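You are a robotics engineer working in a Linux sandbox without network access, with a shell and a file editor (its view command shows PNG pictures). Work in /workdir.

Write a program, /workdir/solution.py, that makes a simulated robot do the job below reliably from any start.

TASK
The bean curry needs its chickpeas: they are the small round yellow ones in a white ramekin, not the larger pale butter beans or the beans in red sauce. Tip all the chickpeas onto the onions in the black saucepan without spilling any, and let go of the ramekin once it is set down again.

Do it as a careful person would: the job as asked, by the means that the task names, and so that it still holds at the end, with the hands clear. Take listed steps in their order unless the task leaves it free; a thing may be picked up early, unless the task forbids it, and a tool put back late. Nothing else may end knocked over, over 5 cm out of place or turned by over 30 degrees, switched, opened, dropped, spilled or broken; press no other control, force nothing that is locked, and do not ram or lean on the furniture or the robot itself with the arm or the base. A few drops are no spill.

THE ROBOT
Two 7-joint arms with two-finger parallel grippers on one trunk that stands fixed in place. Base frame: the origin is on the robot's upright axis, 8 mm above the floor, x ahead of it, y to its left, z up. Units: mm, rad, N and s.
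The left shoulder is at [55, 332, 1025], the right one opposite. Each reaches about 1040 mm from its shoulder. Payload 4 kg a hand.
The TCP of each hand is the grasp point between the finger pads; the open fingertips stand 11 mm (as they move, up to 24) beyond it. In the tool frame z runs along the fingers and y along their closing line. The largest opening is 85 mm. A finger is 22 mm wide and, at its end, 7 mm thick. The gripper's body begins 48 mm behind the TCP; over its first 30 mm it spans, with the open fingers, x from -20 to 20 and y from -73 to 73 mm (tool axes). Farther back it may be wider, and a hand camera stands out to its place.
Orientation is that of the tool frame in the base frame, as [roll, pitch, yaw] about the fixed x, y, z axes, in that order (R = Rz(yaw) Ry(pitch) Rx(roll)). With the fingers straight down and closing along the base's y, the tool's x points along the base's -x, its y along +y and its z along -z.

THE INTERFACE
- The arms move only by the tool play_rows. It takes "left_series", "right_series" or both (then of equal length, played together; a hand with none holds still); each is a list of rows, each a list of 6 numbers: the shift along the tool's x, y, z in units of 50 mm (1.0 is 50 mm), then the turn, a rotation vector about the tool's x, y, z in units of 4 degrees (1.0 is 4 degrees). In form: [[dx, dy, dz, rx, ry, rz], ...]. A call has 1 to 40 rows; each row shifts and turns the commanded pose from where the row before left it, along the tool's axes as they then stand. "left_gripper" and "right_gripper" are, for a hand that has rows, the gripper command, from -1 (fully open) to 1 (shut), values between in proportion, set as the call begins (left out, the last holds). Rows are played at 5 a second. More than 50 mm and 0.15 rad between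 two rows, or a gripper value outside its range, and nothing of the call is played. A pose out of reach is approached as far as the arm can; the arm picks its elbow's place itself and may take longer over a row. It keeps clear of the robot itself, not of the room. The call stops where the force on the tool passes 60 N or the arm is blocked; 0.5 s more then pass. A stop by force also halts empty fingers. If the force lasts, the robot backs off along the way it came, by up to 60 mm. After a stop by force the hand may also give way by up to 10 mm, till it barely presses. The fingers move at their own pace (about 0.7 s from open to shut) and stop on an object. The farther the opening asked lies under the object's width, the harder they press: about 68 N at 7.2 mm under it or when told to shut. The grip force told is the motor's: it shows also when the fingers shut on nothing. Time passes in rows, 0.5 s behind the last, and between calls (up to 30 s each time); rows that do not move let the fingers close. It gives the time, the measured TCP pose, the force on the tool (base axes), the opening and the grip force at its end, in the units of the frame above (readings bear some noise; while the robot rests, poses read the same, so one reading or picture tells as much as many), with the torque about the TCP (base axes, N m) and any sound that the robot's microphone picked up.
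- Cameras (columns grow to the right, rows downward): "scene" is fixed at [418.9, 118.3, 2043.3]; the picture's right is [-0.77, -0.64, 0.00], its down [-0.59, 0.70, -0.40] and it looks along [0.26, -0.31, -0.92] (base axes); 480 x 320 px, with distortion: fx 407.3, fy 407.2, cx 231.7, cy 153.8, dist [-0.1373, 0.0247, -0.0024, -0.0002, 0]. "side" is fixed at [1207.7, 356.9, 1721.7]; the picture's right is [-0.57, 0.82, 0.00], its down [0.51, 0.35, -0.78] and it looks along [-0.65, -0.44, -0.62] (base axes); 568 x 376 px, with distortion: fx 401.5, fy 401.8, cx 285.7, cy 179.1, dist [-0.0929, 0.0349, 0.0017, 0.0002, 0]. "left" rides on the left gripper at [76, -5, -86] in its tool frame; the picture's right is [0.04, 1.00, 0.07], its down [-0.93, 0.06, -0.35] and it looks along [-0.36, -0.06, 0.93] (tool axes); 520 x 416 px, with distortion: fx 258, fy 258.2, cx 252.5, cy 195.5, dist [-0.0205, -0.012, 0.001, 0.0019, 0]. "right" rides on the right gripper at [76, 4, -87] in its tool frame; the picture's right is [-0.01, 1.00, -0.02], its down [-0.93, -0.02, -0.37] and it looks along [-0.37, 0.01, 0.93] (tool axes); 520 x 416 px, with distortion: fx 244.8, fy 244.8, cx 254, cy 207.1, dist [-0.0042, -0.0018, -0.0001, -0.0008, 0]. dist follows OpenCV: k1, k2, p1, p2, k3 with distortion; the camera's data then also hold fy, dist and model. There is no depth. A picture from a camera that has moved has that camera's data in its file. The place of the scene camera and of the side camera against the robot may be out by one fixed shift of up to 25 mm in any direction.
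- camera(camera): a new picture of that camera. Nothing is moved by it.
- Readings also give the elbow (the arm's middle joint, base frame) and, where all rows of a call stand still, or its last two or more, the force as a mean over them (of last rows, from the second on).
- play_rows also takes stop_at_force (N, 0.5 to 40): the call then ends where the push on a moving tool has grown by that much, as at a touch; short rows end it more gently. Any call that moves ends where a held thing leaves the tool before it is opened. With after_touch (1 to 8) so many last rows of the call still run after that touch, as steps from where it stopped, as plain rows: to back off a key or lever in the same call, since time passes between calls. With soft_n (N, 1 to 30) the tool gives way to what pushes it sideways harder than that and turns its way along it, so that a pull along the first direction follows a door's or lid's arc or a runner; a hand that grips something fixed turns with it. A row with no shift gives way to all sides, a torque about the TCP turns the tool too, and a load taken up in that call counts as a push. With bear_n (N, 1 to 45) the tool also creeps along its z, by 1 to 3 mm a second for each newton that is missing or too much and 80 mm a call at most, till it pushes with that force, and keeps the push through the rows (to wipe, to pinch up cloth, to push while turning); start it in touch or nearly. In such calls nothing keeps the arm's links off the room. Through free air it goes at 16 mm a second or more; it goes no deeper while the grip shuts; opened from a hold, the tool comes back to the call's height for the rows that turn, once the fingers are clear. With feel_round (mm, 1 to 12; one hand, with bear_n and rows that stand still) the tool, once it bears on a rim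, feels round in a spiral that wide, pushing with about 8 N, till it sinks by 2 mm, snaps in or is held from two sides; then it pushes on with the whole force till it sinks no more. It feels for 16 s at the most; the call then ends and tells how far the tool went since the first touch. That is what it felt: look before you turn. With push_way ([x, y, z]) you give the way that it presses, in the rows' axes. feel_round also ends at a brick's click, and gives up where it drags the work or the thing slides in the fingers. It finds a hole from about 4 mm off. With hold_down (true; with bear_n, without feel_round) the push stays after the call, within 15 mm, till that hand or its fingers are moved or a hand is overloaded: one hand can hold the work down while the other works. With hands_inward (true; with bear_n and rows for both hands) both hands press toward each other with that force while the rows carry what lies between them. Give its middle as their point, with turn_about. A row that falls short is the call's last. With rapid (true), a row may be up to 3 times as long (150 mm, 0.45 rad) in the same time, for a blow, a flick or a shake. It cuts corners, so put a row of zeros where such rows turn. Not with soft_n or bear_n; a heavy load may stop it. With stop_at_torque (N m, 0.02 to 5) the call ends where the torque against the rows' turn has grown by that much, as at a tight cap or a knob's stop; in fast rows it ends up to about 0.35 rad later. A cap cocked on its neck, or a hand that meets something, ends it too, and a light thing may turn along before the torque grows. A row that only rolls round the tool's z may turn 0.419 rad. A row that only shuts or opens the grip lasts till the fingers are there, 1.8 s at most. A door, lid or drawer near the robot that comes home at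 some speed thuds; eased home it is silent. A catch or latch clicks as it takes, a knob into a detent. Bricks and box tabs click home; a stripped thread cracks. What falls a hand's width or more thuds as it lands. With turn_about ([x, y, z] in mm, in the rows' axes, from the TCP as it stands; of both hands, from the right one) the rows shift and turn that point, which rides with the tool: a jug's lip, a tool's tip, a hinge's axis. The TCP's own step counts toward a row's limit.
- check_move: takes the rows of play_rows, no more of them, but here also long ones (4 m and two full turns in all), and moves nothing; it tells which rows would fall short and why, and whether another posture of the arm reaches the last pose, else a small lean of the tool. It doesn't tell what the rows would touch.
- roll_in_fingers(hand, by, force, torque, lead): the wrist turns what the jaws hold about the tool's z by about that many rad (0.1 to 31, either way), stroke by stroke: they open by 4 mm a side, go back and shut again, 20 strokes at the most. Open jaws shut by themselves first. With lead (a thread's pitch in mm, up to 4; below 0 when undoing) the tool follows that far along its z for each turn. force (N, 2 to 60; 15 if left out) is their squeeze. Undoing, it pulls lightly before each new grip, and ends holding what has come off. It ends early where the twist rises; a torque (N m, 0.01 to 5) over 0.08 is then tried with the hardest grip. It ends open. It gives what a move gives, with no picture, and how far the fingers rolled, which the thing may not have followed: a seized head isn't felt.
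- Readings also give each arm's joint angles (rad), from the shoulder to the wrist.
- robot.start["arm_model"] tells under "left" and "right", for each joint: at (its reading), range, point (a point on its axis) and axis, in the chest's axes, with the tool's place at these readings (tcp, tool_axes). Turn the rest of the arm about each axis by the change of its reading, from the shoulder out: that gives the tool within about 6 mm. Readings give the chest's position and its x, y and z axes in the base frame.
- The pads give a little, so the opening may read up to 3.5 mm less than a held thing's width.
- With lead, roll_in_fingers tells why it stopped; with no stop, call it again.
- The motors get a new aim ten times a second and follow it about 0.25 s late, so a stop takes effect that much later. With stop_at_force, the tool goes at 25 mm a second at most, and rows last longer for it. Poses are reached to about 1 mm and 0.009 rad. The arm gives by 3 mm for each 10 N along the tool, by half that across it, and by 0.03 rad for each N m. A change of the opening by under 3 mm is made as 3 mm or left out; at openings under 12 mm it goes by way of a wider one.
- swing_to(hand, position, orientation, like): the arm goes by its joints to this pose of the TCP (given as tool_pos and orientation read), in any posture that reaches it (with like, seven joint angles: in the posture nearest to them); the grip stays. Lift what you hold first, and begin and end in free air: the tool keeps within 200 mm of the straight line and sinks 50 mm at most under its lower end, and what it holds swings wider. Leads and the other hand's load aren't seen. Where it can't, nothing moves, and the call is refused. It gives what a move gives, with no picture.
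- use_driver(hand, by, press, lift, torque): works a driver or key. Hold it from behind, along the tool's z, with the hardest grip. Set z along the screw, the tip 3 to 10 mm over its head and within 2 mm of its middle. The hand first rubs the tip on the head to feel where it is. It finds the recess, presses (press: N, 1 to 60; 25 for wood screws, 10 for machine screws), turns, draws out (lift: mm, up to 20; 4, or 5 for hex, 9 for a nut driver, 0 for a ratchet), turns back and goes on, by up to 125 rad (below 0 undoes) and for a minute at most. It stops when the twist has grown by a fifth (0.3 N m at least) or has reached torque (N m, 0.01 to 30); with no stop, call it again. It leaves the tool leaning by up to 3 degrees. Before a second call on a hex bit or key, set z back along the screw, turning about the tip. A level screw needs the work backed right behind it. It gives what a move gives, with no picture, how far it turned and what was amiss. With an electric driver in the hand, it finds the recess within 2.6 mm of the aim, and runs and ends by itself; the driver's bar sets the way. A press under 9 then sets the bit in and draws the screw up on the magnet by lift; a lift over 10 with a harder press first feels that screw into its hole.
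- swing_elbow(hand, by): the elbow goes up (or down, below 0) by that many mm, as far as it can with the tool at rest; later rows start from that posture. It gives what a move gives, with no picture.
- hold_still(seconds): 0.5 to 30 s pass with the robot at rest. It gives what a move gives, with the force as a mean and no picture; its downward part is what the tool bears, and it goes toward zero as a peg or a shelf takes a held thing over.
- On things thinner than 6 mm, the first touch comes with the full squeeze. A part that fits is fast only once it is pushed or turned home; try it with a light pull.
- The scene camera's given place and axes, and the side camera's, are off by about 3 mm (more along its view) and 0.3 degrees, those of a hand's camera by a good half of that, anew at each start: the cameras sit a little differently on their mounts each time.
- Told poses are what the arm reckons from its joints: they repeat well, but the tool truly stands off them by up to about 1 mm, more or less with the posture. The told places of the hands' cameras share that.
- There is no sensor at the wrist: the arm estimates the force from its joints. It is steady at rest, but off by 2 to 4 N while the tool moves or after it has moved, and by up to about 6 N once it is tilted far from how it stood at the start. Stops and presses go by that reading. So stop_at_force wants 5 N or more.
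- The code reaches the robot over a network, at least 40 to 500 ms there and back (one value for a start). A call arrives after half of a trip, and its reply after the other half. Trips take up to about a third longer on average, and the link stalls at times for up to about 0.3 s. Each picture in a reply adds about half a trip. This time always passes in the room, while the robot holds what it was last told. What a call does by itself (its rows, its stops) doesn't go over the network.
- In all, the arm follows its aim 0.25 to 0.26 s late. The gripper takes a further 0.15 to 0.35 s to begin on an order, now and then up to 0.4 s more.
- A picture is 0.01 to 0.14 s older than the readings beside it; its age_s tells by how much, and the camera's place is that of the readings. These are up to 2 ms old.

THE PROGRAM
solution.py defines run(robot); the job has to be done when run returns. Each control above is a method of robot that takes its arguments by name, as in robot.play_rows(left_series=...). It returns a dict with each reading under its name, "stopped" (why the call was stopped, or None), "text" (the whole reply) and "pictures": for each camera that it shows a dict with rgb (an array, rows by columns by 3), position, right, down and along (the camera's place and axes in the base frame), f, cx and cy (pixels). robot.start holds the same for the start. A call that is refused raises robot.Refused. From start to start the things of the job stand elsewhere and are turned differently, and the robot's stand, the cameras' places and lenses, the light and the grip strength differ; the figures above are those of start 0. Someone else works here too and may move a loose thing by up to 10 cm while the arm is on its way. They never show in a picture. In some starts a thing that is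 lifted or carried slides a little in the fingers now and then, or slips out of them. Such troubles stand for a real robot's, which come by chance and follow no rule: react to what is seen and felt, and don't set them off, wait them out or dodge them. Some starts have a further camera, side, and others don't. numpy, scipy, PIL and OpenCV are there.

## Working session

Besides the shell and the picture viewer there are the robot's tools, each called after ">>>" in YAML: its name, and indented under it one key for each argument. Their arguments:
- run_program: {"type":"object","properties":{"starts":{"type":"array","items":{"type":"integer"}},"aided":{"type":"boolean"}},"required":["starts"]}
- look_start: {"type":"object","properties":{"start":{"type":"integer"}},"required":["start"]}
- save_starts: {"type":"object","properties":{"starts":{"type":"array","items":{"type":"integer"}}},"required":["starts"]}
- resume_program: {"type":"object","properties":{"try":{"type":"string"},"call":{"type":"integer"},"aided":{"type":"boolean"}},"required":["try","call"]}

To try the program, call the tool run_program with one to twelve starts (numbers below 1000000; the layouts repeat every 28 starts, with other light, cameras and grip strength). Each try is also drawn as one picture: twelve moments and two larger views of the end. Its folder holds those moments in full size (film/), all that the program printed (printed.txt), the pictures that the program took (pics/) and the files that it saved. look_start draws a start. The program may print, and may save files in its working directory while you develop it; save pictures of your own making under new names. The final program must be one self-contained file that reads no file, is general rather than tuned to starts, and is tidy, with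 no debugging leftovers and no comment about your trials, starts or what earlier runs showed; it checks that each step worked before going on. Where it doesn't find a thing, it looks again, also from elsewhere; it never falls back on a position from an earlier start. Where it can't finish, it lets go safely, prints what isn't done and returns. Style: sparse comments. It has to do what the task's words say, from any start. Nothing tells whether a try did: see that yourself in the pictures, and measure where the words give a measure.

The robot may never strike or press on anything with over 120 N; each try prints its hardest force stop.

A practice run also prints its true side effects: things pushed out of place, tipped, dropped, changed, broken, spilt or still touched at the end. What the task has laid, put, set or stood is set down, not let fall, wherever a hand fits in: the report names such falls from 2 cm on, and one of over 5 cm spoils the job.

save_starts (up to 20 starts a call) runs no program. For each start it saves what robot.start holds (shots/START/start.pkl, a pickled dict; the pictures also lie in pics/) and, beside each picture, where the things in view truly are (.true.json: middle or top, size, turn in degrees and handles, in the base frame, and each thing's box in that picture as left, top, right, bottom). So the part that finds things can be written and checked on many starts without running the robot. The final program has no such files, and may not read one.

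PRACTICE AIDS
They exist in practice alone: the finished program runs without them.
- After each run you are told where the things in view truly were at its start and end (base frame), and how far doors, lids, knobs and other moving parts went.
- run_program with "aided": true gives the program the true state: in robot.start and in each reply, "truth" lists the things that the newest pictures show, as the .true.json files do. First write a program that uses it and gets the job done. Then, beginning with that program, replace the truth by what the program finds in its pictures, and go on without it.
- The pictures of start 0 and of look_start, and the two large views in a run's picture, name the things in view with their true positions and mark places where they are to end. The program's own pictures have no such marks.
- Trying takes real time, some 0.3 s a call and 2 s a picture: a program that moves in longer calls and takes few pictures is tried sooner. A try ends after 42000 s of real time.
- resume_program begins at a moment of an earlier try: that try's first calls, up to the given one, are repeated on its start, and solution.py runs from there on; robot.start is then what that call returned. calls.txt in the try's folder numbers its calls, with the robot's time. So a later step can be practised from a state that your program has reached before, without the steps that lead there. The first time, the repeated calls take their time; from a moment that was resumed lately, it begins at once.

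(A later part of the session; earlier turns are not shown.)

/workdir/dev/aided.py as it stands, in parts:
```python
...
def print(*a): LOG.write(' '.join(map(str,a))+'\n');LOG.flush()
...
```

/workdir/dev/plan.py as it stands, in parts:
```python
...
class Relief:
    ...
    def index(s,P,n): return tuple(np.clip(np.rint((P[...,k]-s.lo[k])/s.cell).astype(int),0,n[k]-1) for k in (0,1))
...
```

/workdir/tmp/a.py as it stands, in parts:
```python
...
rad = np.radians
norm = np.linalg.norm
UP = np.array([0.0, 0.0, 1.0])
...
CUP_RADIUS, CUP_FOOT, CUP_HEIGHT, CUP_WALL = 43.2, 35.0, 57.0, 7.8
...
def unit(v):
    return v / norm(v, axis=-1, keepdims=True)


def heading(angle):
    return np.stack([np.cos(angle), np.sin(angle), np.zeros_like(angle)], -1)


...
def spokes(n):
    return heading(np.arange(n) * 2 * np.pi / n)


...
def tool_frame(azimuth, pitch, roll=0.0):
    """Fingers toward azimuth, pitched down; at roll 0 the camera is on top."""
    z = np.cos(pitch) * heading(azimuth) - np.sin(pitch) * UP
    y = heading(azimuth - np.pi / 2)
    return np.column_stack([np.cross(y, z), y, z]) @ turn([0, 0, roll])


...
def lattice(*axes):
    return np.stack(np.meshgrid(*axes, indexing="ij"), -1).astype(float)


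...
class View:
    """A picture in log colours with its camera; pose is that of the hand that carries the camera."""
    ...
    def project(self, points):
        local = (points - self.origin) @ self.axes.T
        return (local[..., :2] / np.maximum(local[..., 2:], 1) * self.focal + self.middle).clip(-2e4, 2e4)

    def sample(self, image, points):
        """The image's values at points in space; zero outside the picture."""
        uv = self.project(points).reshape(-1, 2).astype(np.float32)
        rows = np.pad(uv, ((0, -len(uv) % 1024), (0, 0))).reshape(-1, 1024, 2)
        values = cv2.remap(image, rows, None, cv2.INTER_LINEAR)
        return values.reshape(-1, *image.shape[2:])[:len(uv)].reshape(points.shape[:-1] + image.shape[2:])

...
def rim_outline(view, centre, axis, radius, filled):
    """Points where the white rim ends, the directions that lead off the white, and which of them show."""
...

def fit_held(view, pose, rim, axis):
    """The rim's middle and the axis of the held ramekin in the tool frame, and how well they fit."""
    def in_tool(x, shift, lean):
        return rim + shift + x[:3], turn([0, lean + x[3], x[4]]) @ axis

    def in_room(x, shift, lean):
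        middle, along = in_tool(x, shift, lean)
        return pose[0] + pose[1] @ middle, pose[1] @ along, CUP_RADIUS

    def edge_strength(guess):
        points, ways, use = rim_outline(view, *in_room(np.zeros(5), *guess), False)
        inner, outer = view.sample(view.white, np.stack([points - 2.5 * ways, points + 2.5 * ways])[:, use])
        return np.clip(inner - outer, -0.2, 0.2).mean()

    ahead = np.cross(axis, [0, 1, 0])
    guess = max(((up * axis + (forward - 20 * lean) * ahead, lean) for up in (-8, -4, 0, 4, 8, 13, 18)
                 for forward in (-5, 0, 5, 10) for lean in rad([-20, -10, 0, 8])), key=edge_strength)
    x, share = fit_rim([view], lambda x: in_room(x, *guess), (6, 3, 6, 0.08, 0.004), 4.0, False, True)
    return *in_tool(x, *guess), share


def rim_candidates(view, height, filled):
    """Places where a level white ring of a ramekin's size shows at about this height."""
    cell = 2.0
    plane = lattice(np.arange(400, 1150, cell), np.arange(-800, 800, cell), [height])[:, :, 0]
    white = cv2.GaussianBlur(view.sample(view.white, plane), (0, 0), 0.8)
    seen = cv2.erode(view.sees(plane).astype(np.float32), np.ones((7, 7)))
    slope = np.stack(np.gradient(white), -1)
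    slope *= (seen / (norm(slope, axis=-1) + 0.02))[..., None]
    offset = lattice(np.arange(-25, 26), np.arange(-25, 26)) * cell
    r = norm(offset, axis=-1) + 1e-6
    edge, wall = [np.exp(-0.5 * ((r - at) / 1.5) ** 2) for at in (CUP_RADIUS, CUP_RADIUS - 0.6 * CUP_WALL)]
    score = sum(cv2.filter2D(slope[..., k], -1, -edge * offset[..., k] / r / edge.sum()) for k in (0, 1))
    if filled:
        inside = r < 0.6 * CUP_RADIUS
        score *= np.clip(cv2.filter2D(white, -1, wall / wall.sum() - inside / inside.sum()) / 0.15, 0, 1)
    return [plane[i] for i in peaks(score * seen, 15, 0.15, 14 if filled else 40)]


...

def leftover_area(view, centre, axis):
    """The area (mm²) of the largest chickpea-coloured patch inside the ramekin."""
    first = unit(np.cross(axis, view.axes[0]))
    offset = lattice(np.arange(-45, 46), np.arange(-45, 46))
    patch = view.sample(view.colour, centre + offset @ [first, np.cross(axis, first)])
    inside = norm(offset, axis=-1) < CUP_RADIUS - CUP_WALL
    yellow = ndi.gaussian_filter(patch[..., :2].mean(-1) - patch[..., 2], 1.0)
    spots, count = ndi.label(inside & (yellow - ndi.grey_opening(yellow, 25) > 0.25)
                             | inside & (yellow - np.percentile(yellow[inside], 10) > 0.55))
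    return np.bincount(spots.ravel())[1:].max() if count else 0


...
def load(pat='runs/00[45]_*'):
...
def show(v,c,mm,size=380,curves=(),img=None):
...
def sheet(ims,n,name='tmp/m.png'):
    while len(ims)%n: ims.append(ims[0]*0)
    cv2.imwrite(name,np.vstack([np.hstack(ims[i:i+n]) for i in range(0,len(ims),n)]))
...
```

```bash
cd /workdir && cat dev/base.py dev/kin.py dev/plan.py dev/aided.py dev/data.py
```

```text
import numpy as np, cv2, pickle
from scipy.spatial.transform import Rotation as Rot
def tool_frame(az,pitch):
    z=np.array([np.cos(az)*np.cos(pitch),np.sin(az)*np.cos(pitch),-np.sin(pitch)])
    y=np.array([np.sin(az),-np.cos(az),0.])
    return np.column_stack([np.cross(y,z),y,z])
class Arm:
    def __init__(s,robot,h):
        s.robot=robot;s.h=h;s.last=robot.start;s.sync()
    def meas(s):
        return np.array(s.last[s.h+'_tool_pos']),Rot.from_euler('xyz',s.last[s.h+'_orientation']).as_matrix()
    def sync(s): s.p,s.R=s.meas()
    def rows(s,poses):
        p,R=s.p,s.R;out=[]
        for q,Q in poses:
            out.append([float(v) for v in np.r_[R.T@(q-p)/50,Rot.from_matrix(R.T@Q).as_rotvec()/np.radians(4)]]);p,R=q,Q
        return out
    def line(s,p,R,step=35,turn=0.12):
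        p=np.array(p,float);w=Rot.from_matrix(s.R.T@R).as_rotvec()
        n=int(max(1,np.ceil(np.linalg.norm(p-s.p)/step),np.ceil(np.linalg.norm(w)/turn)))
        return [(s.p+(p-s.p)*t,s.R@Rot.from_rotvec(w*t).as_matrix()) for t in np.arange(1,n+1)/n]
    def play(s,poses,grip=None,**kw):
        for i in range(0,len(poses),40):
            P=poses[i:i+40];a={s.h+'_series':s.rows(P)}
            if grip is not None:a[s.h+'_gripper']=grip
            s.last=s.robot.play_rows(**a,**kw);s.p,s.R=P[-1]
            m,M=s.meas();r=s.last
            print('t',r['time'],'err',(m-s.p).round(1),Rot.from_matrix(s.R.T@M).as_rotvec().round(3),'q',r[s.h+'_joint angles'],'F',r[s.h+'_force'],r[s.h+'_grip_width'],r['stopped'],list(r.get('pictures',{})))
            if r['stopped']: s.sync();break
        return s.last
    def move(s,p,R,step=35,turn=0.12,**kw): return s.play(s.line(p,R,step,turn),**kw)
def turn(w):
    return cv2.Rodrigues(np.asarray(w,float))[0]
def rotvec(R):
    return Rot.from_matrix(R).as_rotvec()
class Chain:
    def __init__(s,start,h):
        m=start['arm_model'][h];o=np.array(start['chest position'])
        s.at=np.array(m['at']);s.range=np.array(m['range']);s.point=np.array(m['point'])+o;s.axis=np.array(m['axis']);s.tcp=np.array(m['tcp'])+o;s.R0=np.array(m['tool_axes']).T
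    def fk(s,q):
        R=np.eye(3);t=np.zeros(3);P=np.zeros((7,3));A=np.zeros((7,3))
        for i in range(7):
            P[i]=R@s.point[i]+t;A[i]=R@s.axis[i]
            R=R@turn(s.axis[i]*(q[i]-s.at[i]));t=P[i]-R@s.point[i]
        return R@s.tcp+t,R@s.R0,P,A
    def step(s,q,p,R,w=np.ones(7),lam=0.02):
        for k in range(4):
            a,Q,P,A=s.fk(q);e=np.r_[(p-a)/1000,cv2.Rodrigues(R@Q.T)[0].ravel()*.3]
            if np.linalg.norm(e)<1e-3:break
            J=np.vstack([np.cross(A,a-P).T/1000,A.T*.3])
            q=q+w*(J.T@np.linalg.solve((J*w)@J.T+lam**2*np.eye(6),e))
        return q
from scipy import ndimage as ndi
UP=np.array([0,0,1.])
SHOULDER={'left':np.array([55,332,1025.]),'right':np.array([55,-332,1025.])}
def unit(a): return np.array([np.cos(a),np.sin(a),0.])
def box(lo,hi,step=11):
    ax=[np.linspace(a,b,int(np.ceil((b-a)/step))+1) for a,b in zip(lo,hi)]
    P=np.stack(np.meshgrid(*ax,indexing='ij'),-1).reshape(-1,3)
    return P[(np.isclose(P,lo)|np.isclose(P,hi)).any(1)]
def tube(r,z0,z1,step=14):
    return np.vstack([circ([0,0,z],r,int(2*np.pi*r/step)) for z in np.arange(z0,z1+1,step)])
HAND=np.vstack([box([-11,42,-25],[11,52,14]),box([-11,-52,-25],[11,-42,14]),box([-20,42,-48],[20,68,-25]),box([-20,-68,-48],[20,-42,-25]),
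  box([-20,-73,-80],[20,73,-48]),tube(39,-125,-65),tube(43,-260,-130),tube(55,-350,-265,20),box([-59,-19,-120],[-35,19,-73]),box([60,-20,-115],[100,20,-78]),box([35,-47,-168],[83,47,-133])])
CUP=np.vstack([circ([0,0,-58.5*t],41.5-7*t,24) for t in np.linspace(0,1,6)]+[circ([0,0,-58.5],17,10)])
class Relief:
    def __init__(s,pts,margin,lo=(150,-750),n=(270,350),cell=4):
        s.lo=np.array(lo);s.cell=cell;H=np.zeros(n,np.float32);i=s.index(pts,n);np.maximum.at(H,i,pts[:,2])
        k=int(margin//cell);g=np.arange(-k,k+1)*cell;d=margin**2-g[:,None]**2-g[None]**2
        s.H=ndi.grey_dilation(H,footprint=d>=0,structure=np.sqrt(np.maximum(d,0)))
    def index(s,P,n): return tuple(np.clip(np.rint((P[...,k]-s.lo[k])/s.cell).astype(int),0,n[k]-1) for k in (0,1))
    def depth(s,P): return (s.H[s.index(P,s.H.shape)]-P[...,2]).max(-1)
def rod(a,b,r):
    P=np.linspace(a,b,int(np.linalg.norm(b-a)/3));n=np.cross(b-a,UP);n/=np.linalg.norm(n)
    return np.vstack([P+n*t for t in np.arange(-r,r+1,3)])
def pan_points(pan):
    c=pan['c'];u=unit(pan['handle']);a,b=pan['spoon']
    return np.vstack([circ(c,r,260) for r in (111,114,117)]+[rod(c+u*115,c+u*200+UP*28,14),rod(c+u*200+UP*28,c+u*303+UP*28,15),rod(a+UP*8,b+UP*8,9)])
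def pour_frame(az,pitch,alpha,side,tilt):
    b=pitch if tilt>=alpha-pitch else alpha-tilt
    roll=np.arccos(np.clip((np.cos(tilt)-np.sin(alpha)*np.sin(b))/(np.cos(alpha)*np.cos(b)),-1,1))
    return tool_frame(az,b)@Rot.from_rotvec([0,0,side*roll]).as_matrix()
def seg_dist(P,a,b):
    t=np.clip((P-a)@(b-a)/((b-a)@(b-a)),0,1);return np.linalg.norm(P-a-t[...,None]*(b-a),axis=-1)
TILTS=np.radians(np.arange(20,121,10))
def plan_pour(pan,hand,alpha,rim_t,axis_t,ok=None):
    rel=Relief(pan_points(pan),14);c=pan['c']
    body=np.vstack([HAND,CUP@tool_frame(0,alpha)+rim_t]);best=[]
    off=np.array([[x,y,0] for x in range(-60,61,15) for y in range(-60,61,15) if np.hypot(x,y)<=62],float)
    d=c-SHOULDER[hand];az0=np.arctan2(d[1],d[0])
    for daz in np.radians([0,-12,12,-25,25,-40,40]):
      for pitch in np.radians([15,20]):
        for side in (1,-1):
            Rs=[pour_frame(az0+daz,pitch,alpha,side,t) for t in TILTS]
            a=Rs[6]@axis_t;out=np.array([a[0],a[1],0]);out/=np.linalg.norm(out)
            low=a*a[2]-UP;lip=Rs[6]@rim_t+41*low/np.linalg.norm(low)
            xy=(c+off-lip)*[1,1,0]
            Z=np.array([rel.depth(xy[:,None]+(body@R.T)[None]) for R in Rs])
            Z=np.maximum(Z,c[2]+25)
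            W=np.array([np.linalg.norm(xy+z[:,None]*UP-R[:,2]*310-SHOULDER[hand],axis=1) for R,z in zip(Rs,Z)])
            S=(c+off)[:,None]+out*np.array([0,25,50])[:,None]
            sp=seg_dist(S[...,:2],pan['spoon'][0][:2],pan['spoon'][1][:2]).min(1)
            ecc=np.linalg.norm(off+out*35,axis=1)
            h=Z[3:9].mean(0)+lip[2]-c[2]
            cost=h*0.6+ecc**2/50+np.maximum(0,55-sp)*1.0+np.maximum(0,W.max(0)-680)*1.0+abs(daz)*15+1000*(W.max(0)>722)+np.maximum(0,400-W.min(0))
            i=cost.argmin()
            best.append(dict(cost=cost[i],az=az0+daz,daz=daz,pitch=pitch,side=side,xy=xy[i],Z=Z[:,i],h=h[i],ecc=ecc[i],sp=sp[i],W=W[:,i].max(),off=off[i]))
    best.sort(key=lambda b:b['cost'])
    return next(b for b in best if ok is None or ok(b))
def true_pan(T):
    p=T['black saucepan'];s=T['wooden spoon'];a=np.radians(p['yaw'])
    c=np.array(p['centre'])-91.5*unit(a);c[2]=p['foot_top_z'][0]+119
    m=np.array(s['centre']);u=np.array(s['handles'][0])-m;u/=np.linalg.norm(u)
    return dict(c=c,handle=a,spoon=(m-157*u,m+157*u))
LOG=open('log.txt','w')
def print(*a): LOG.write(' '.join(map(str,a))+'\n');LOG.flush()
def run(robot):
    d=np.radians;T={};pics=[];T0={}
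    def upd(r,tag=''):
        for t in r['truth']:
            n=t['name']
            if n in T and np.linalg.norm(np.array(t['centre'])-T[n]['centre'])>2.5 and n not in('chickpea ramekin','teaspoon'): print('MOVED',tag,n,T[n]['centre'],t['centre'])
            T[n]=t
    upd(robot.start)
    pics+=[('start',c,p,{k:v for k,v in robot.start.items() if k!='pictures'}) for c,p in robot.start['pictures'].items()]
    A={h:Arm(robot,h) for h in('left','right')}
    def snap(cam,tag):
        r=robot.camera(camera=cam);upd(r,tag);pics.append((tag,cam,r['pictures'][cam],{'truth':list(T.values()),'pose':{k:A[k].meas() for k in A}}));return r
    def swing(h,p,R,like):
        r=robot.swing_to(hand=h,position=p,orientation=list(Rot.from_matrix(R).as_euler('xyz')),like=like);A[h].last=r;A[h].sync();print(h,r['time'],r[h+'_joint angles'],r['stopped']);upd(r,'swing')
    for h in A: A[h].move(A[h].p+[-20,0,130],A[h].R)
    swing('left',[470,250,1260],tool_frame(d(-15),d(40)),[0.3,0.1,0,1.7,0,0.5,0])
    swing('right',[480,-330,1280],tool_frame(d(15),d(35)),[0,-0.1,0,1.7,0,0.5,0])
    snap('left','s0');snap('right','s1')
    A['left'].move([570,70,1240],tool_frame(d(-15),d(42)));snap('left','s2')
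    al=d(35);G=tool_frame(0,al);rim_t=G.T@[5,0,23.5];ax_t=G.T@UP
    pan=true_pan(T);pl={h:plan_pour(pan,h,al,rim_t,ax_t) for h in A}
    h='left' if pl['left']['cost']<pl['right']['cost']+22 else 'right';o='right' if h=='left' else 'left'
    a=A[h];print(h,pl[h])
    if o=='right':A[o].move([400,-500,1280],tool_frame(d(35),d(25)))
    else:A[o].move([420,380,1280],tool_frame(d(-40),d(20)))
    cup=lambda:np.array(T['chickpea ramekin']['centre'])
    def state(tag):
        upd(a.last,tag);p,R=a.meas();t=T['chickpea ramekin'];print('CUP',tag,t['centre'],'in hand',(R.T@(cup()-p)).round(1),t['tilt'],t['yaw'],a.last[h+'_grip_width'],a.last[h+'_grip_force'],[l for l in a.last['text'].split('\n') if not l.startswith(('left','right','chest','time'))])
    az=d(-3) if h=='left' else d(0);R=tool_frame(az,al)
    grasp=lambda:cup()+[0,0,29.3]-R@rim_t
    top=pan['c'][2]+130
    q=grasp()-R[:,2]*110;a.move([q[0],q[1],top],R);snap(h,'high');state('high')
    a.move(grasp()-R[:,2]*110+[0,0,20],R);snap(h,'hover');state('hover')
    a.move(grasp()-R[:,2]*65,R,step=20);snap(h,'near');state('near')
    g=grasp();a.move(g,R,step=8);snap(h,'in');state('in')
    a.play([(a.p,a.R)]*6,grip=1);state('shut')
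    a.move(g+[0,0,25],R,step=6);snap(h,'lift');state('lift')
    a.move([g[0],g[1],top],R,step=20);snap(h,'top');state('top');snap(o,'watch')
    C=Chain(robot.start,h)
    def ok(b):
        q=np.array(a.last[h+'_joint angles'])
        for p,M in [(b['xy']+UP*top,tool_frame(b['az'],d(25)))]+[(b['xy']+UP*z,pour_frame(b['az'],b['pitch'],al,b['side'],t)) for t,z in zip(TILTS,b['Z'])]:
            p0,M0,_,_=C.fk(q);w=rotvec(M0.T@M);n=int(max(np.linalg.norm(p-p0)/20,np.linalg.norm(w)/.1))+1
            for t in np.arange(1,n+1)/n:
                q=C.step(q,p0+(p-p0)*t,M0@turn(w*t))
                if (q<C.range[:,0]+.15).any() or (q>C.range[:,1]-.15).any(): return False
        print('PLAN',b['cost'],b['daz'],b['side'],q.round(2));return True
    pan=true_pan(T);b=plan_pour(pan,h,al,rim_t,ax_t,ok)
    Rs=[pour_frame(b['az'],b['pitch'],al,b['side'],t) for t in TILTS]
    R0=tool_frame(b['az'],d(25))
    a.move(b['xy']+UP*top,R0,step=20,turn=0.06);snap(h,'over');snap(o,'over');snap('scene','over');state('over')
    Z=ndi.maximum_filter1d(b['Z'],3)
    for t,z,Q in zip(TILTS,Z,Rs):
        a.move(b['xy']+UP*z,Q,step=15,turn=0.035)
        if round(np.degrees(t)) in(50,100,120): snap(h,'pour%d'%round(np.degrees(t)))
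        state('pour%d'%round(np.degrees(t)))
    pass
    for z,Q in list(zip(Z,Rs))[::-1][1::3]: a.move(b['xy']+UP*max(Z.max()+10,z),Q)
    a.move(b['xy']+UP*top,R0);snap(h,'after');state('after')
    a.move([g[0],g[1],top],R);state('back')
    a.move(g+[0,0,12],R,step=25);snap(h,'down');state('down')
    a.move(g-[0,0,6],R,step=2,stop_at_force=7);state('touch')
    a.play([(a.p,a.R)]*6,grip=-1);state('open')
    a.move(a.p-R[:,2]*80,R,step=12);snap(h,'out');state('out')
    a.move([a.p[0],a.p[1],top],R);snap(h,'end');snap(o,'end');state('end')
    pickle.dump(pics,open('pics.pkl','wb'))
import pickle,glob,numpy as np
def load(pat='runs/00[45]_*'):
    for d in sorted(glob.glob(pat)):
        if '004_' in d: continue
        P=pickle.load(open(d+'/pics.pkl','rb'));V={}
        for tag,cam,pic,r in P:
            if tag=='start': continue
            V[tag,cam]=(pic,r['pose'].get(cam),{t['name']:t for t in r['truth']})
        hand=[c for t,c in V if t=='hover'][0]
        yield d.split('start')[1],hand,V
def show(v,c,mm,size=380,curves=(),img=None):
    u=v.project(c);half=mm/v.pixel_size(c);S=size/2/half
    M=np.array([[S,0,size/2-u[0]*S],[0,S,size/2-u[1]*S]])
    if img is None: img=(((np.exp(v.colour)-12).clip(0,255)/255)**.65*255)[...,::-1]
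    im=cv2.warpAffine(img.astype(np.float32),M,(size,size),flags=cv2.INTER_CUBIC).clip(0,255).astype(np.uint8)
    if im.ndim==2: im=cv2.cvtColor(im,cv2.COLOR_GRAY2BGR)
    for P,col in zip(curves,[(0,255,0),(0,0,255),(255,0,0),(0,255,255)]*5):
        for q in v.project(P): cv2.circle(im,tuple(int(round(a)) for a in (q-u)*S+size/2),1,col,-1)
    return im
def sheet(ims,n,name='tmp/m.png'):
    while len(ims)%n: ims.append(ims[0]*0)
    cv2.imwrite(name,np.vstack([np.hstack(ims[i:i+n]) for i in range(0,len(ims),n)]))
```

```bash
cd /workdir && cat tmp/pm.py; ls runs/005_start1 runs/005_start1/pics | head -80; python tmp/pm.py runs/005_start1; nproc
```

```text
import sys,glob,cv2,numpy as np
fs=sorted(glob.glob(sys.argv[1]+'/pics/*.png'))
fs=[f for f in fs if '/000_' not in f]
if len(sys.argv)>2: fs=[f for f in fs if any(k in f.split('/')[-1] for k in sys.argv[2:])]
ims=[]
for f in fs:
    o=cv2.resize(cv2.imread(f),(390,312),interpolation=cv2.INTER_AREA)
    cv2.putText(o,f.split('/')[-1],(5,20),0,0.6,(0,255,0),1);ims.append(o)
while len(ims)%5: ims.append(ims[0]*0)
cv2.imwrite('tmp/m.png',np.vstack([np.hstack(ims[i:i+5]) for i in range(0,len(ims),5)]))
runs/005_start1:
calls.txt
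film
film.png
log.txt
pics
pics.pkl
printed.txt
solution.py

runs/005_start1/pics:
000_left.json
000_left.png
000_right.json
000_right.png
000_scene.json
000_scene.png
000_side.json
000_side.png
007_left.json
007_left.png
008_right.json
008_right.png
010_left.json
010_left.png
014_left.json
014_left.png
016_left.json
016_left.png
019_left.json
019_left.png
021_left.json
021_left.png
025_left.json
025_left.png
028_left.json
028_left.png
029_right.json
029_right.png
032_left.json
032_left.png
033_right.json
033_right.png
034_scene.json
034_scene.png
040_left.json
040_left.png
048_left.json
048_left.png
052_left.json
052_left.png
059_left.json
059_left.png
063_left.json
063_left.png
068_left.json
068_left.png
071_left.json
071_left.png
072_right.json
072_right.png
2
```

View /workdir/tmp/m.png

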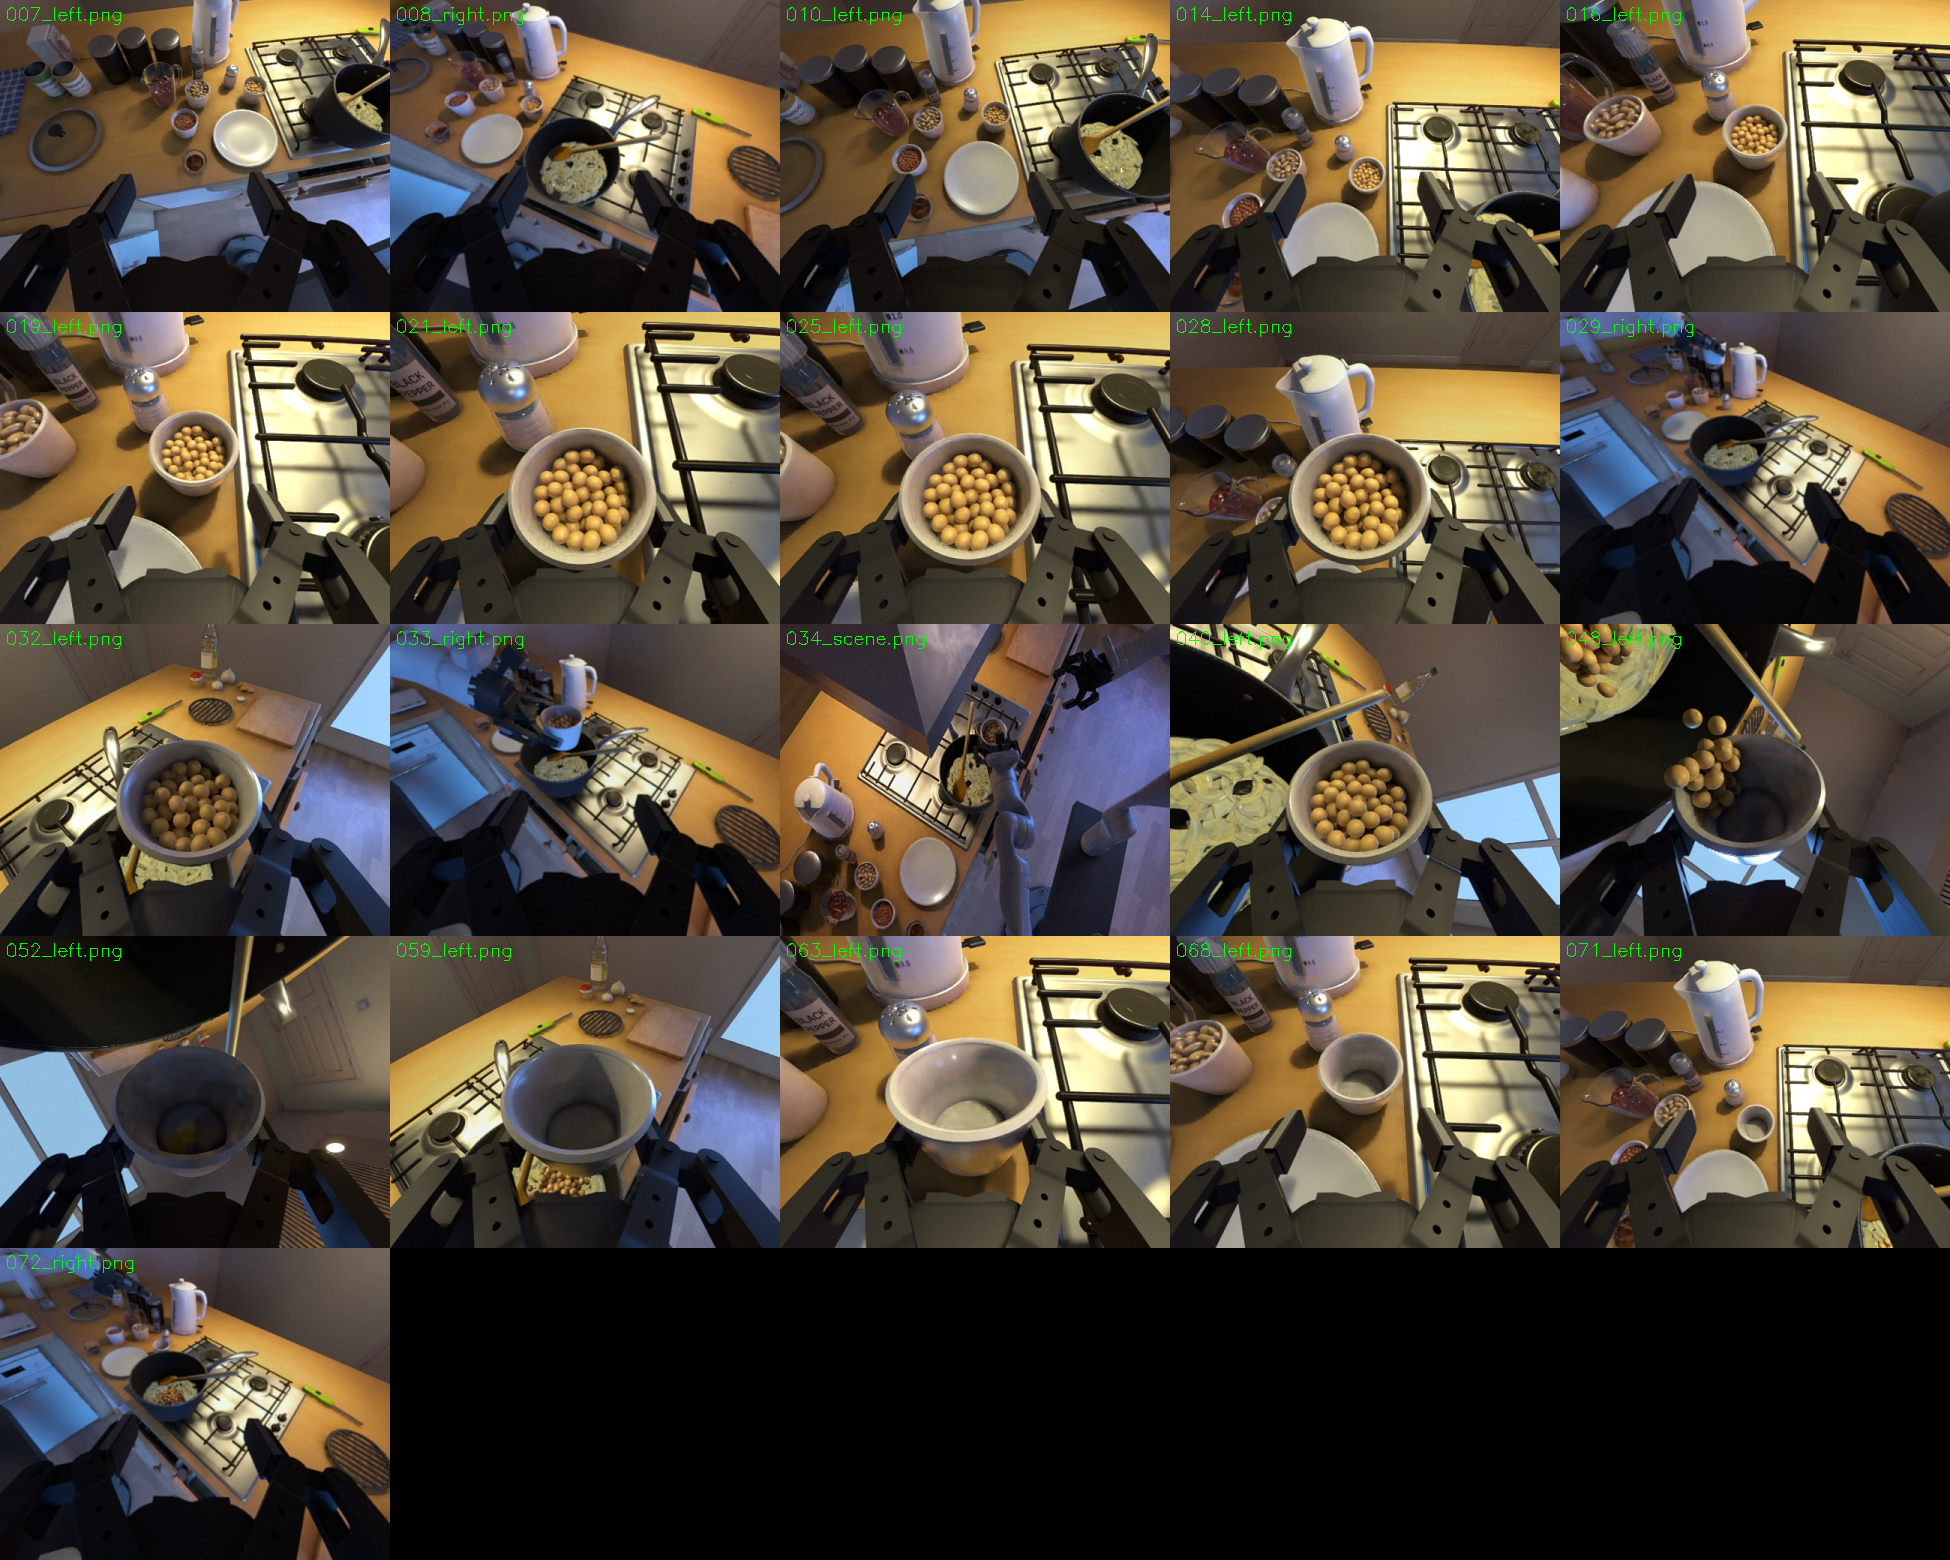

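```bash
cd /workdir && tail -22 tmp/a.py; grep CUP runs/005_start1/log.txt | cut -c1-130; grep CUP runs/005_start4/log.txt | cut -c1-130 | awk 'NR%3==0'
```

```text
    return im
def sheet(ims,n,name='tmp/m.png'):
    while len(ims)%n: ims.append(ims[0]*0)
    cv2.imwrite(name,np.vstack([np.hstack(ims[i:i+n]) for i in range(0,len(ims),n)]))
np.set_printoptions(precision=1,suppress=True,linewidth=200)
import time
ims=[]
for s,h,V in load():
    T=V['high',h][2];tr=np.array(T['chickpea ramekin']['centre'])+[0,0,27.7]
    vs=[View(*V[t,'left'][:2]) for t in('s0','s2')];t0=time.time()
    R=find_ramekins(vs,957);C=rank_as_chickpeas(vs,R);t1=time.time()-t0
    c,sh=fit_standing([View(*V[t,h][:2]) for t in('high','hover','near')],tr+[3,-3,4])
    G=tool_frame(0.,rad(35));rim,ax=G.T@[5,0,22],G.T@UP;o=[]
    for t in('lift','top','over','pour50','pour100','pour120','after','down'):
        pic,pose,T=V[t,h];v=View(pic,pose);t0=time.time()
        rim,ax,share=fit_held(v,pose,rim,ax);t2=time.time()-t0
        cup=T['chickpea ramekin'];e=pose[1].T@(pose[0]+pose[1]@(rim-27.7*ax)-cup['centre'])
        o.append(f"{e[0]:.0f},{e[2]:.0f},{np.degrees(np.arccos((pose[1]@ax)[2]))-cup['tilt']:.0f}°,{share:.2f}"+(f" A{leftover_area(v,pose[0]+pose[1]@rim,pose[1]@ax)}" if t in('pour100','pour120','after','down') else ''))
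        if t in('pour100','after','down'): ims.append(show(v,pose[0]+pose[1]@rim,60,200,[rim_outline(v,pose[0]+pose[1]@rim,pose[1]@ax,CUP_RADIUS,False)[0][:72:2]]))
    print(s,len(R),len(C),C[0]-tr if C else None,c-tr,f'{sh:.2f}',' | '.join(o))
print(t1,t2)
sheet(ims,9)
CUP high [798.0, -49.0, 929.0] in hand [-157.9    1.9  229. ] 0 -85.0 85.3 0.0 []
CUP hover [798.0, -49.0, 929.0] in hand [-17.1   1.5 127.6] 0 -85.0 85.3 0.1 []
CUP near [798.0, -49.0, 929.0] in hand [ 0.1  1.3 71.9] 0 -85.0 85.3 0.0 []
CUP in [798.0, -49.0, 929.0] in hand [-0.   1.4  6.7] 0 -85.0 85.3 0.1 []
CUP shut [799.0, -49.0, 929.0] in hand [-0.2  0.9  8.3] 0 -84.0 78.0 61.0 []
CUP lift [797.0, -48.0, 950.0] in hand [-4.8  0.7  8.8] 5 -84.0 78.8 61.0 []
CUP top [797.0, -48.0, 1183.0] in hand [-4.   0.3  8.3] 5 -84.0 78.8 61.1 []
CUP over [556.0, -340.0, 1186.0] in hand [1.3 0.3 8.1] 1 -140.0 76.9 53.8 []
CUP pour20 [557.0, -340.0, 1101.0] in hand [0.9 0.5 8.5] 14 -135.0 76.9 54.8 []
CUP pour30 [558.0, -339.0, 1101.0] in hand [ 1.6 -0.1  8.2] 27 -128.0 76.9 53.8 []
CUP pour40 [558.0, -339.0, 1101.0] in hand [1.2 0.4 8.6] 38 -120.0 76.9 54.5 []
CUP pour50 [558.0, -339.0, 1108.0] in hand [1.5 0.5 8.2] 49 -110.0 76.9 54.0 []
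CUP pour60 [557.0, -339.0, 1115.0] in hand [0.6 0.4 7.8] 61 -95.0 76.9 54.4 []
CUP pour70 [558.0, -339.0, 1120.0] in hand [1.  0.8 8.7] 71 -75.0 76.9 53.6 []
CUP pour80 [557.0, -339.0, 1120.0] in hand [0.5 0.9 8.1] 82 -50.0 76.9 54.2 []
CUP pour90 [561.0, -334.0, 1118.0] in hand [6.8 0.3 6.4] 95 -29.0 75.2 57.5 []
CUP pour100 [561.0, -334.0, 1118.0] in hand [6.4 0.4 6.7] 106 -12.0 75.2 58.0 []
CUP pour110 [559.0, -334.0, 1128.0] in hand [6.2 0.4 6.4] 118 1.0 75.2 57.7 []
CUP pour120 [557.0, -335.0, 1127.0] in hand [5.5 0.3 6.5] 131 11.0 75.2 57.6 []
CUP after [557.0, -340.0, 1196.0] in hand [ 8.8 -0.5  5.4] 5 -139.0 74.3 54.0 []
CUP back [803.0, -48.0, 1201.0] in hand [15.  -0.   3.2] 21 -81.0 72.4 54.0 []
CUP down [804.0, -48.0, 957.0] in hand [15.3  0.3  3.6] 21 -81.0 72.4 53.6 []
CUP touch [804.0, -47.0, 940.0] in hand [15.9 -0.   3.8] 21 -81.0 72.4 54.1 []
CUP open [794.0, -45.0, 929.0] in hand [ 0.7 -1.4  2.2] 0 -80.0 85.3 0.2 []
CUP out [794.0, -45.0, 929.0] in hand [ 0.7 -1.3 81.8] 0 -80.0 85.3 0.0 []
CUP end [794.0, -45.0, 929.0] in hand [-175.1   -1.4  206.1] 0 -80.0 85.3 0.1 []
CUP near [784.0, -23.0, 923.0] in hand [-1.7 -1.9 71.3] 0 10.0 85.2 0.1 []
CUP lift [784.0, -24.0, 948.0] in hand [-1.3 -0.1  7. ] 0 9.0 79.2 44.0 []
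CUP pour20 [701.0, -363.0, 1093.0] in hand [3.  0.  8.7] 15 3.0 76.8 42.3 []
CUP pour50 [702.0, -364.0, 1093.0] in hand [ 2.7 -1.2  9.1] 49 -15.0 76.8 42.3 []
CUP pour80 [701.0, -365.0, 1100.0] in hand [ 2.  -1.1  9. ] 81 -25.0 76.8 41.6 []
CUP pour110 [701.0, -364.0, 1114.0] in hand [ 1.7 -0.6  9. ] 113 -25.0 76.8 41.9 []
CUP back [792.0, -24.0, 1194.0] in hand [14.6 -0.1  4.4] 16 2.0 72.8 43.5 []
CUP open [785.0, -27.0, 923.0] in hand [3.4 1.4 3.5] 0 -6.0 85.2 0.1 []
```

```bash
cd /workdir && python - <<'E'
import re
s=open('src/c_cup.py').read()
a=s.index('def fit_held');b=s.index('def rim_candidates')
s=s[:a]+'''def fit_held(view, pose, rim, axis):
    """The rim's middle and the axis of the held ramekin in the tool frame, and how clearly they show."""
    du, dv = [cv2.Sobel(cv2.GaussianBlur(view.colour, (0, 0), 1.0), -1, *d, scale=1 / 8) for d in ((1, 0), (0, 1))]
    tensor = np.stack([(du * du - dv * dv).sum(-1), 2 * (du * dv).sum(-1)], -1)
    tensor /= (du * du + dv * dv).sum(-1, keepdims=True) + EPS ** 2
    ahead = np.cross(axis, [0, 1, 0])
    ring = spokes(56)

    def place(states):
        up, forward, lean, aside = states.T[..., None]
        along = axis * np.cos(lean) + ahead * np.sin(lean)
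        return rim + up * axis + (forward + 20 * lean) * ahead + aside * [0, 1, 0], along

    def clearness(states):
        middle, along = place(states)
        out = ring[:, :1] * np.cross(along, [0, 1, 0])[:, None] + ring[:, 1:2] * [0, 1, 0]
        total = 0
        for radius, below in RINGS:
            points = ((middle - below * along)[:, None] + radius * out) @ pose[1].T + pose[0]
            uv = view.project(points)
            u, v = np.moveaxis(unit(np.roll(uv, 1, 1) - np.roll(uv, -1, 1)), -1, 0)
            total = total - (view.sample(tensor, points) * np.stack([u * u - v * v, 2 * u * v], -1)).sum(-1).mean(-1)
        return total / len(RINGS)

    states = lattice(np.arange(-10, 25, 1.5), np.arange(-9, 19, 1.5), rad(np.arange(-24, 37, 4)), [0]).reshape(-1, 4)
    for step, keep in ((1.0, 25), (0.5, 6), (0.25, 2)):
        nearby = lattice(*[[-step, 0, step]] * 4).reshape(-1, 4) * [1, 1, rad(2), 1]
        states = (states[np.argsort(-clearness(states))[:keep], None] + nearby).reshape(-1, 4)
    score = clearness(states)
    middle, along = place(states)
    return middle[score.argmax()], along[score.argmax()], score.max()


'''+s[b:]
open('src/c_cup.py','w').write(s)
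E
cat > dev/t_held.py <<'E'
np.set_printoptions(precision=1,suppress=True,linewidth=200)
import time,sys
EPS=0.03;RINGS=[(43.2,1.0),(35.6,0.)]
ims=[]
for s,h,V in load():
    G=tool_frame(0.,rad(35));rim0,ax0=G.T@[5,0,22],G.T@UP;o=[]
    for t in('lift','top','over','pour50','pour100','pour120','after','down'):
        pic,pose,T=V[t,h];v=View(pic,pose);t0=time.time()
        rim,ax,share=fit_held(v,pose,rim0,ax0);t2=time.time()-t0
        cup=T['chickpea ramekin'];e=pose[1].T@(pose[0]+pose[1]@(rim-27.7*ax)-cup['centre'])
        o.append(f"{e[0]:.0f},{e[2]:.0f},{np.degrees(np.arccos((pose[1]@ax)[2]))-cup['tilt']:.0f}°,{share:.2f}")
        if t in('pour100','after','down'): ims.append(show(v,pose[0]+pose[1]@rim,60,200,[rim_outline(v,pose[0]+pose[1]@rim,pose[1]@ax,CUP_RADIUS,False)[0][:72:2]]))
    print(s,' | '.join(o))
print(t2)
sheet(ims,9)
E
cat src/[abc]_*.py dev/data.py dev/t_held.py > tmp/a.py && python tmp/a.py
```

```text
1 2,3,-3°,0.80 | -1,8,1°,0.75 | 2,2,1°,0.70 | 3,6,2°,0.77 | 0,5,-1°,0.51 | 2,8,0°,0.54 | 1,5,-4°,0.65 | 2,4,-4°,0.67
10 2,9,28°,0.89 | 0,9,26°,0.89 | -3,10,18°,0.89 | 2,8,6°,0.89 | 2,7,-13°,0.60 | -1,6,1°,0.61 | -2,3,-6°,0.66 | 2,1,6°,0.77
11 1,8,22°,0.88 | 1,8,19°,0.88 | -0,9,23°,0.89 | 2,7,6°,0.91 | 2,-0,-1°,0.62 | 0,3,0°,0.64 | 1,3,2°,0.65 | 3,-0,6°,0.75
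2 2,1,8°,0.83 | -2,3,-0°,0.81 | 3,0,3°,0.75 | 2,-1,0°,0.74 | 3,-1,-1°,0.56 | 3,-3,-2°,0.60 | 5,3,-1°,0.73 | 4,-2,1°,0.70
22 1,9,24°,0.84 | 2,8,24°,0.88 | 2,9,27°,0.89 | 1,4,0°,0.82 | 5,1,4°,0.62 | 2,3,-5°,0.66 | 0,5,-2°,0.74 | 4,1,7°,0.74
3 3,0,6°,0.89 | 0,-0,1°,0.89 | -0,-1,-1°,0.90 | 1,-0,1°,0.87 | -1,3,-1°,0.54 | 0,-4,3°,0.77 | 2,6,-7°,0.65 | 4,-2,1°,0.79
4 -2,4,2°,0.79 | -7,9,7°,0.78 | -3,12,27°,0.78 | -1,4,1°,0.75 | 1,0,0°,0.57 | 2,1,-3°,0.68 | 1,2,3°,0.66 | -1,1,-4°,0.68
5 2,3,5°,0.86 | -0,4,3°,0.79 | -2,2,-1°,0.72 | -4,11,-2°,0.75 | -1,7,-4°,0.46 | 2,1,-1°,0.54 | 2,4,-3°,0.60 | 3,1,-3°,0.72
6 -9,8,2°,0.82 | -7,10,1°,0.82 | -7,10,6°,0.85 | -5,8,0°,0.85 | 1,10,-8°,0.58 | -0,6,1°,0.64 | -5,9,-0°,0.71 | -2,5,3°,0.78
7 0,4,7°,0.87 | -2,5,4°,0.84 | -2,5,5°,0.87 | -0,4,0°,0.85 | 2,8,-16°,0.66 | 1,2,-1°,0.58 | 2,-1,-10°,0.59 | 2,1,6°,0.76
8 -0,2,1°,0.80 | -2,-2,9°,0.74 | -3,-1,-8°,0.75 | -1,2,2°,0.76 | 3,-1,5°,0.64 | 2,1,1°,0.78 | 3,-1,-7°,0.62 | 2,-0,6°,0.70
9 0,5,6°,0.81 | -1,4,4°,0.84 | -1,4,2°,0.88 | -1,3,-0°,0.87 | -1,4,-1°,0.61 | 2,2,2°,0.57 | 9,-7,-1°,0.63 | 2,2,5°,0.66
0.18876361846923828
```

```bash
cd /workdir && cat > dev/t_left.py <<'E'
EPS=0.03;RINGS=[(43.2,1.0),(35.6,0.)]
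ims=[]
for s,h,V in load():
    G=tool_frame(0.,rad(35));rim0,ax0=G.T@[5,0,22],G.T@UP;o=[]
    for t in('over','after'):
        pic,pose,T=V[t,h];v=View(pic,pose)
        c=pose[0]+pose[1]@rim0
        Y=v.colour[...,:2].mean(-1)-v.colour[...,2]
        ims+=[show(v,c,58,190),show(v,c,58,190,img=(Y+.3)*170)]
sheet(ims,8)
E
cat src/[abc]_*.py dev/data.py dev/t_left.py > tmp/a.py && python tmp/a.py
```

```text
(no output)
```

View /workdir/tmp/m.png

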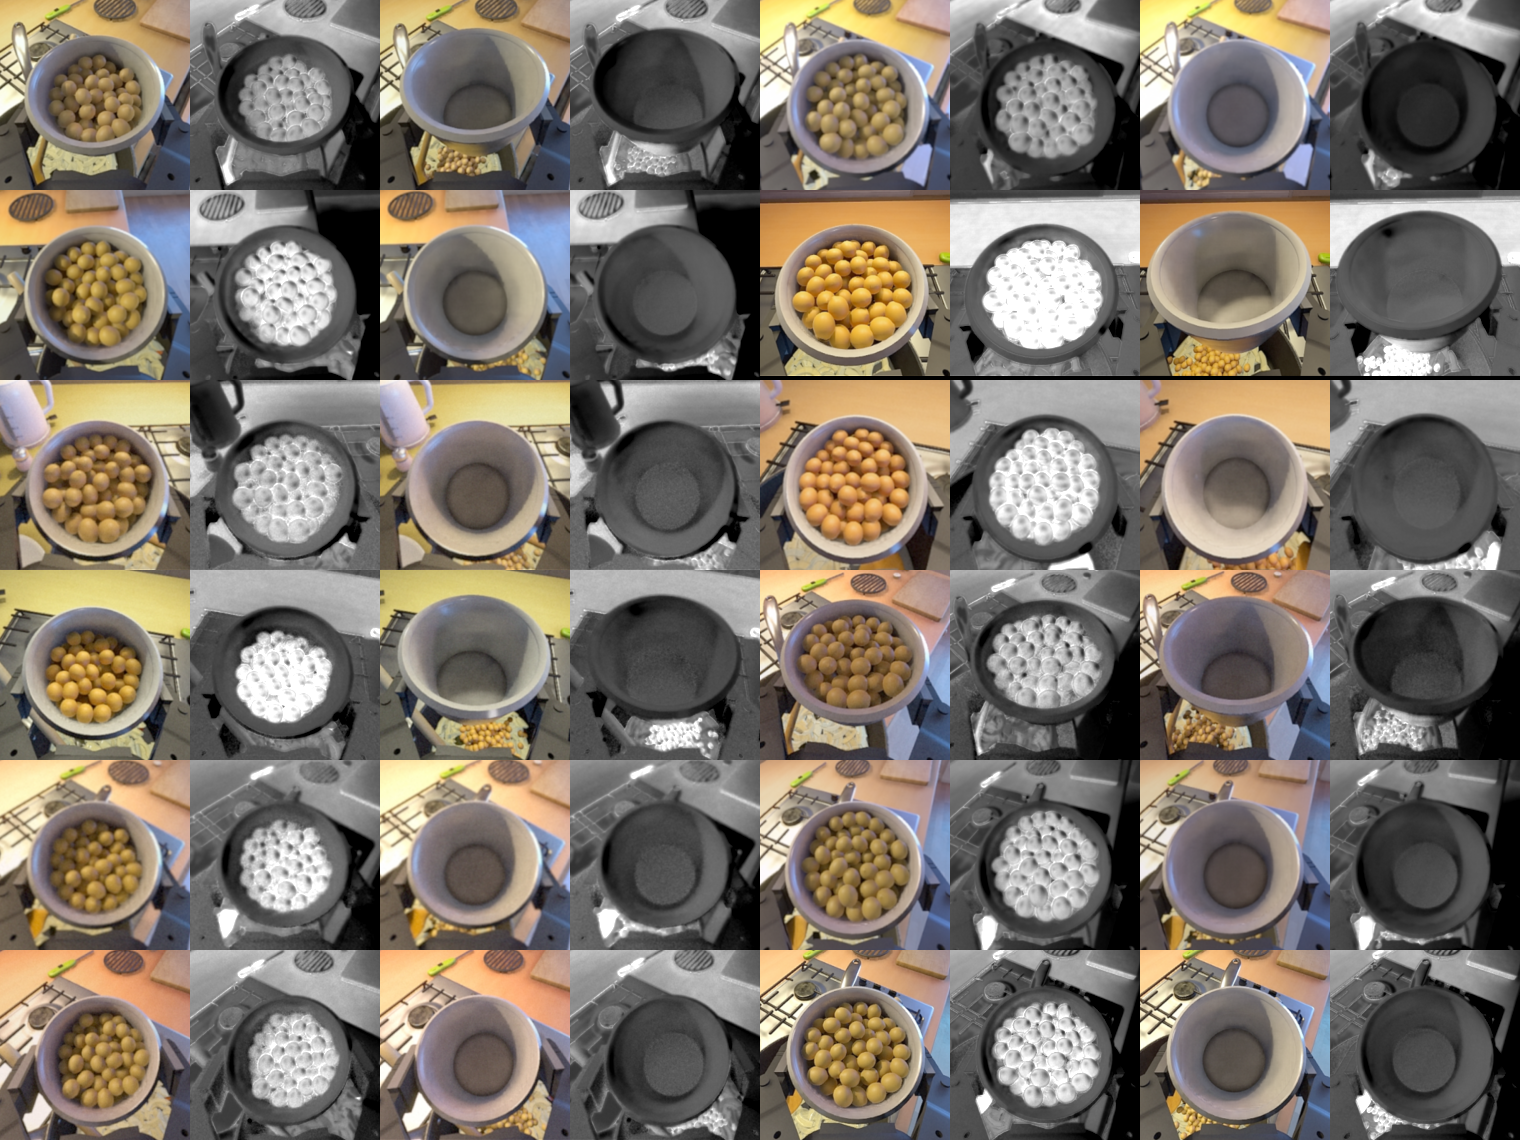

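```bash
cd /workdir && python - <<'E'
s=open('src/c_cup.py').read()
a=s.index('def fit_held');b=s.index('def rim_candidates')
s=s[:a]+s[b:]
a=s.index('def leftover_area')
s=s[:a]+'''def yellowness_inside(view, rim):
    """How yellow each square millimetre is, looking down into the ramekin with this rim."""
    ray = unit(rim - view.origin)
    side = unit(np.cross(view.axes[1], ray))
    offset = lattice(np.arange(-21, 22), np.arange(-21, 22))
    patch = view.sample(view.colour, rim + (offset + [0, 3]) @ [side, np.cross(ray, side)])
    return ndi.gaussian_filter(patch[..., :2].mean(-1) - patch[..., 2], 1.0)[norm(offset, axis=-1) < 21]


def is_emptied(before, after):
    drop = np.median(before) - np.median(after)
    return drop > 0.15 and (after > np.median(after) + 0.55 * drop).sum() < 8
'''
open('src/c_cup.py','w').write(s)
E
cat > dev/t_left.py <<'E'
ims=[]
for s,h,V in load():
    G=tool_frame(0.,rad(35));rim0,ax0=G.T@[5,0,22],G.T@UP;o=[]
    for t in('over','after'):
        pic,pose,T=V[t,h];v=View(pic,pose)
        o.append(yellowness_inside(v,pose[0]+pose[1]@rim0))
    print(s,np.median(o[0]).round(2),np.median(o[1]).round(2),((o[1].max()-np.median(o[1]))/(np.median(o[0])-np.median(o[1]))).round(2),is_emptied(*o))
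    pic,pose,T=V['s1','right'];v=View(pic,pose);p=T['black saucepan'];c=np.array(p['centre'])-91.5*heading(rad(p['yaw']));c[2]=p['foot_top_z'][0]+119
    ims.append(show(v,c,260,380,[c+115*spokes(40)]))
sheet(ims,4)
E
cat src/[abc]_*.py dev/data.py dev/t_left.py > tmp/a.py && python tmp/a.py
```

```text
1 0.68 0.06 0.22 True
10 0.63 -0.08 0.06 True
11 1.0 0.17 0.09 True
2 1.36 0.24 0.09 True
22 0.86 0.19 0.1 True
3 1.03 0.16 0.09 True
4 1.17 0.11 0.08 True
5 0.8 0.03 0.13 True
6 0.97 0.15 0.09 True
7 0.83 0.1 0.13 True
8 0.9 0.14 0.12 True
9 0.96 0.14 0.06 True
```

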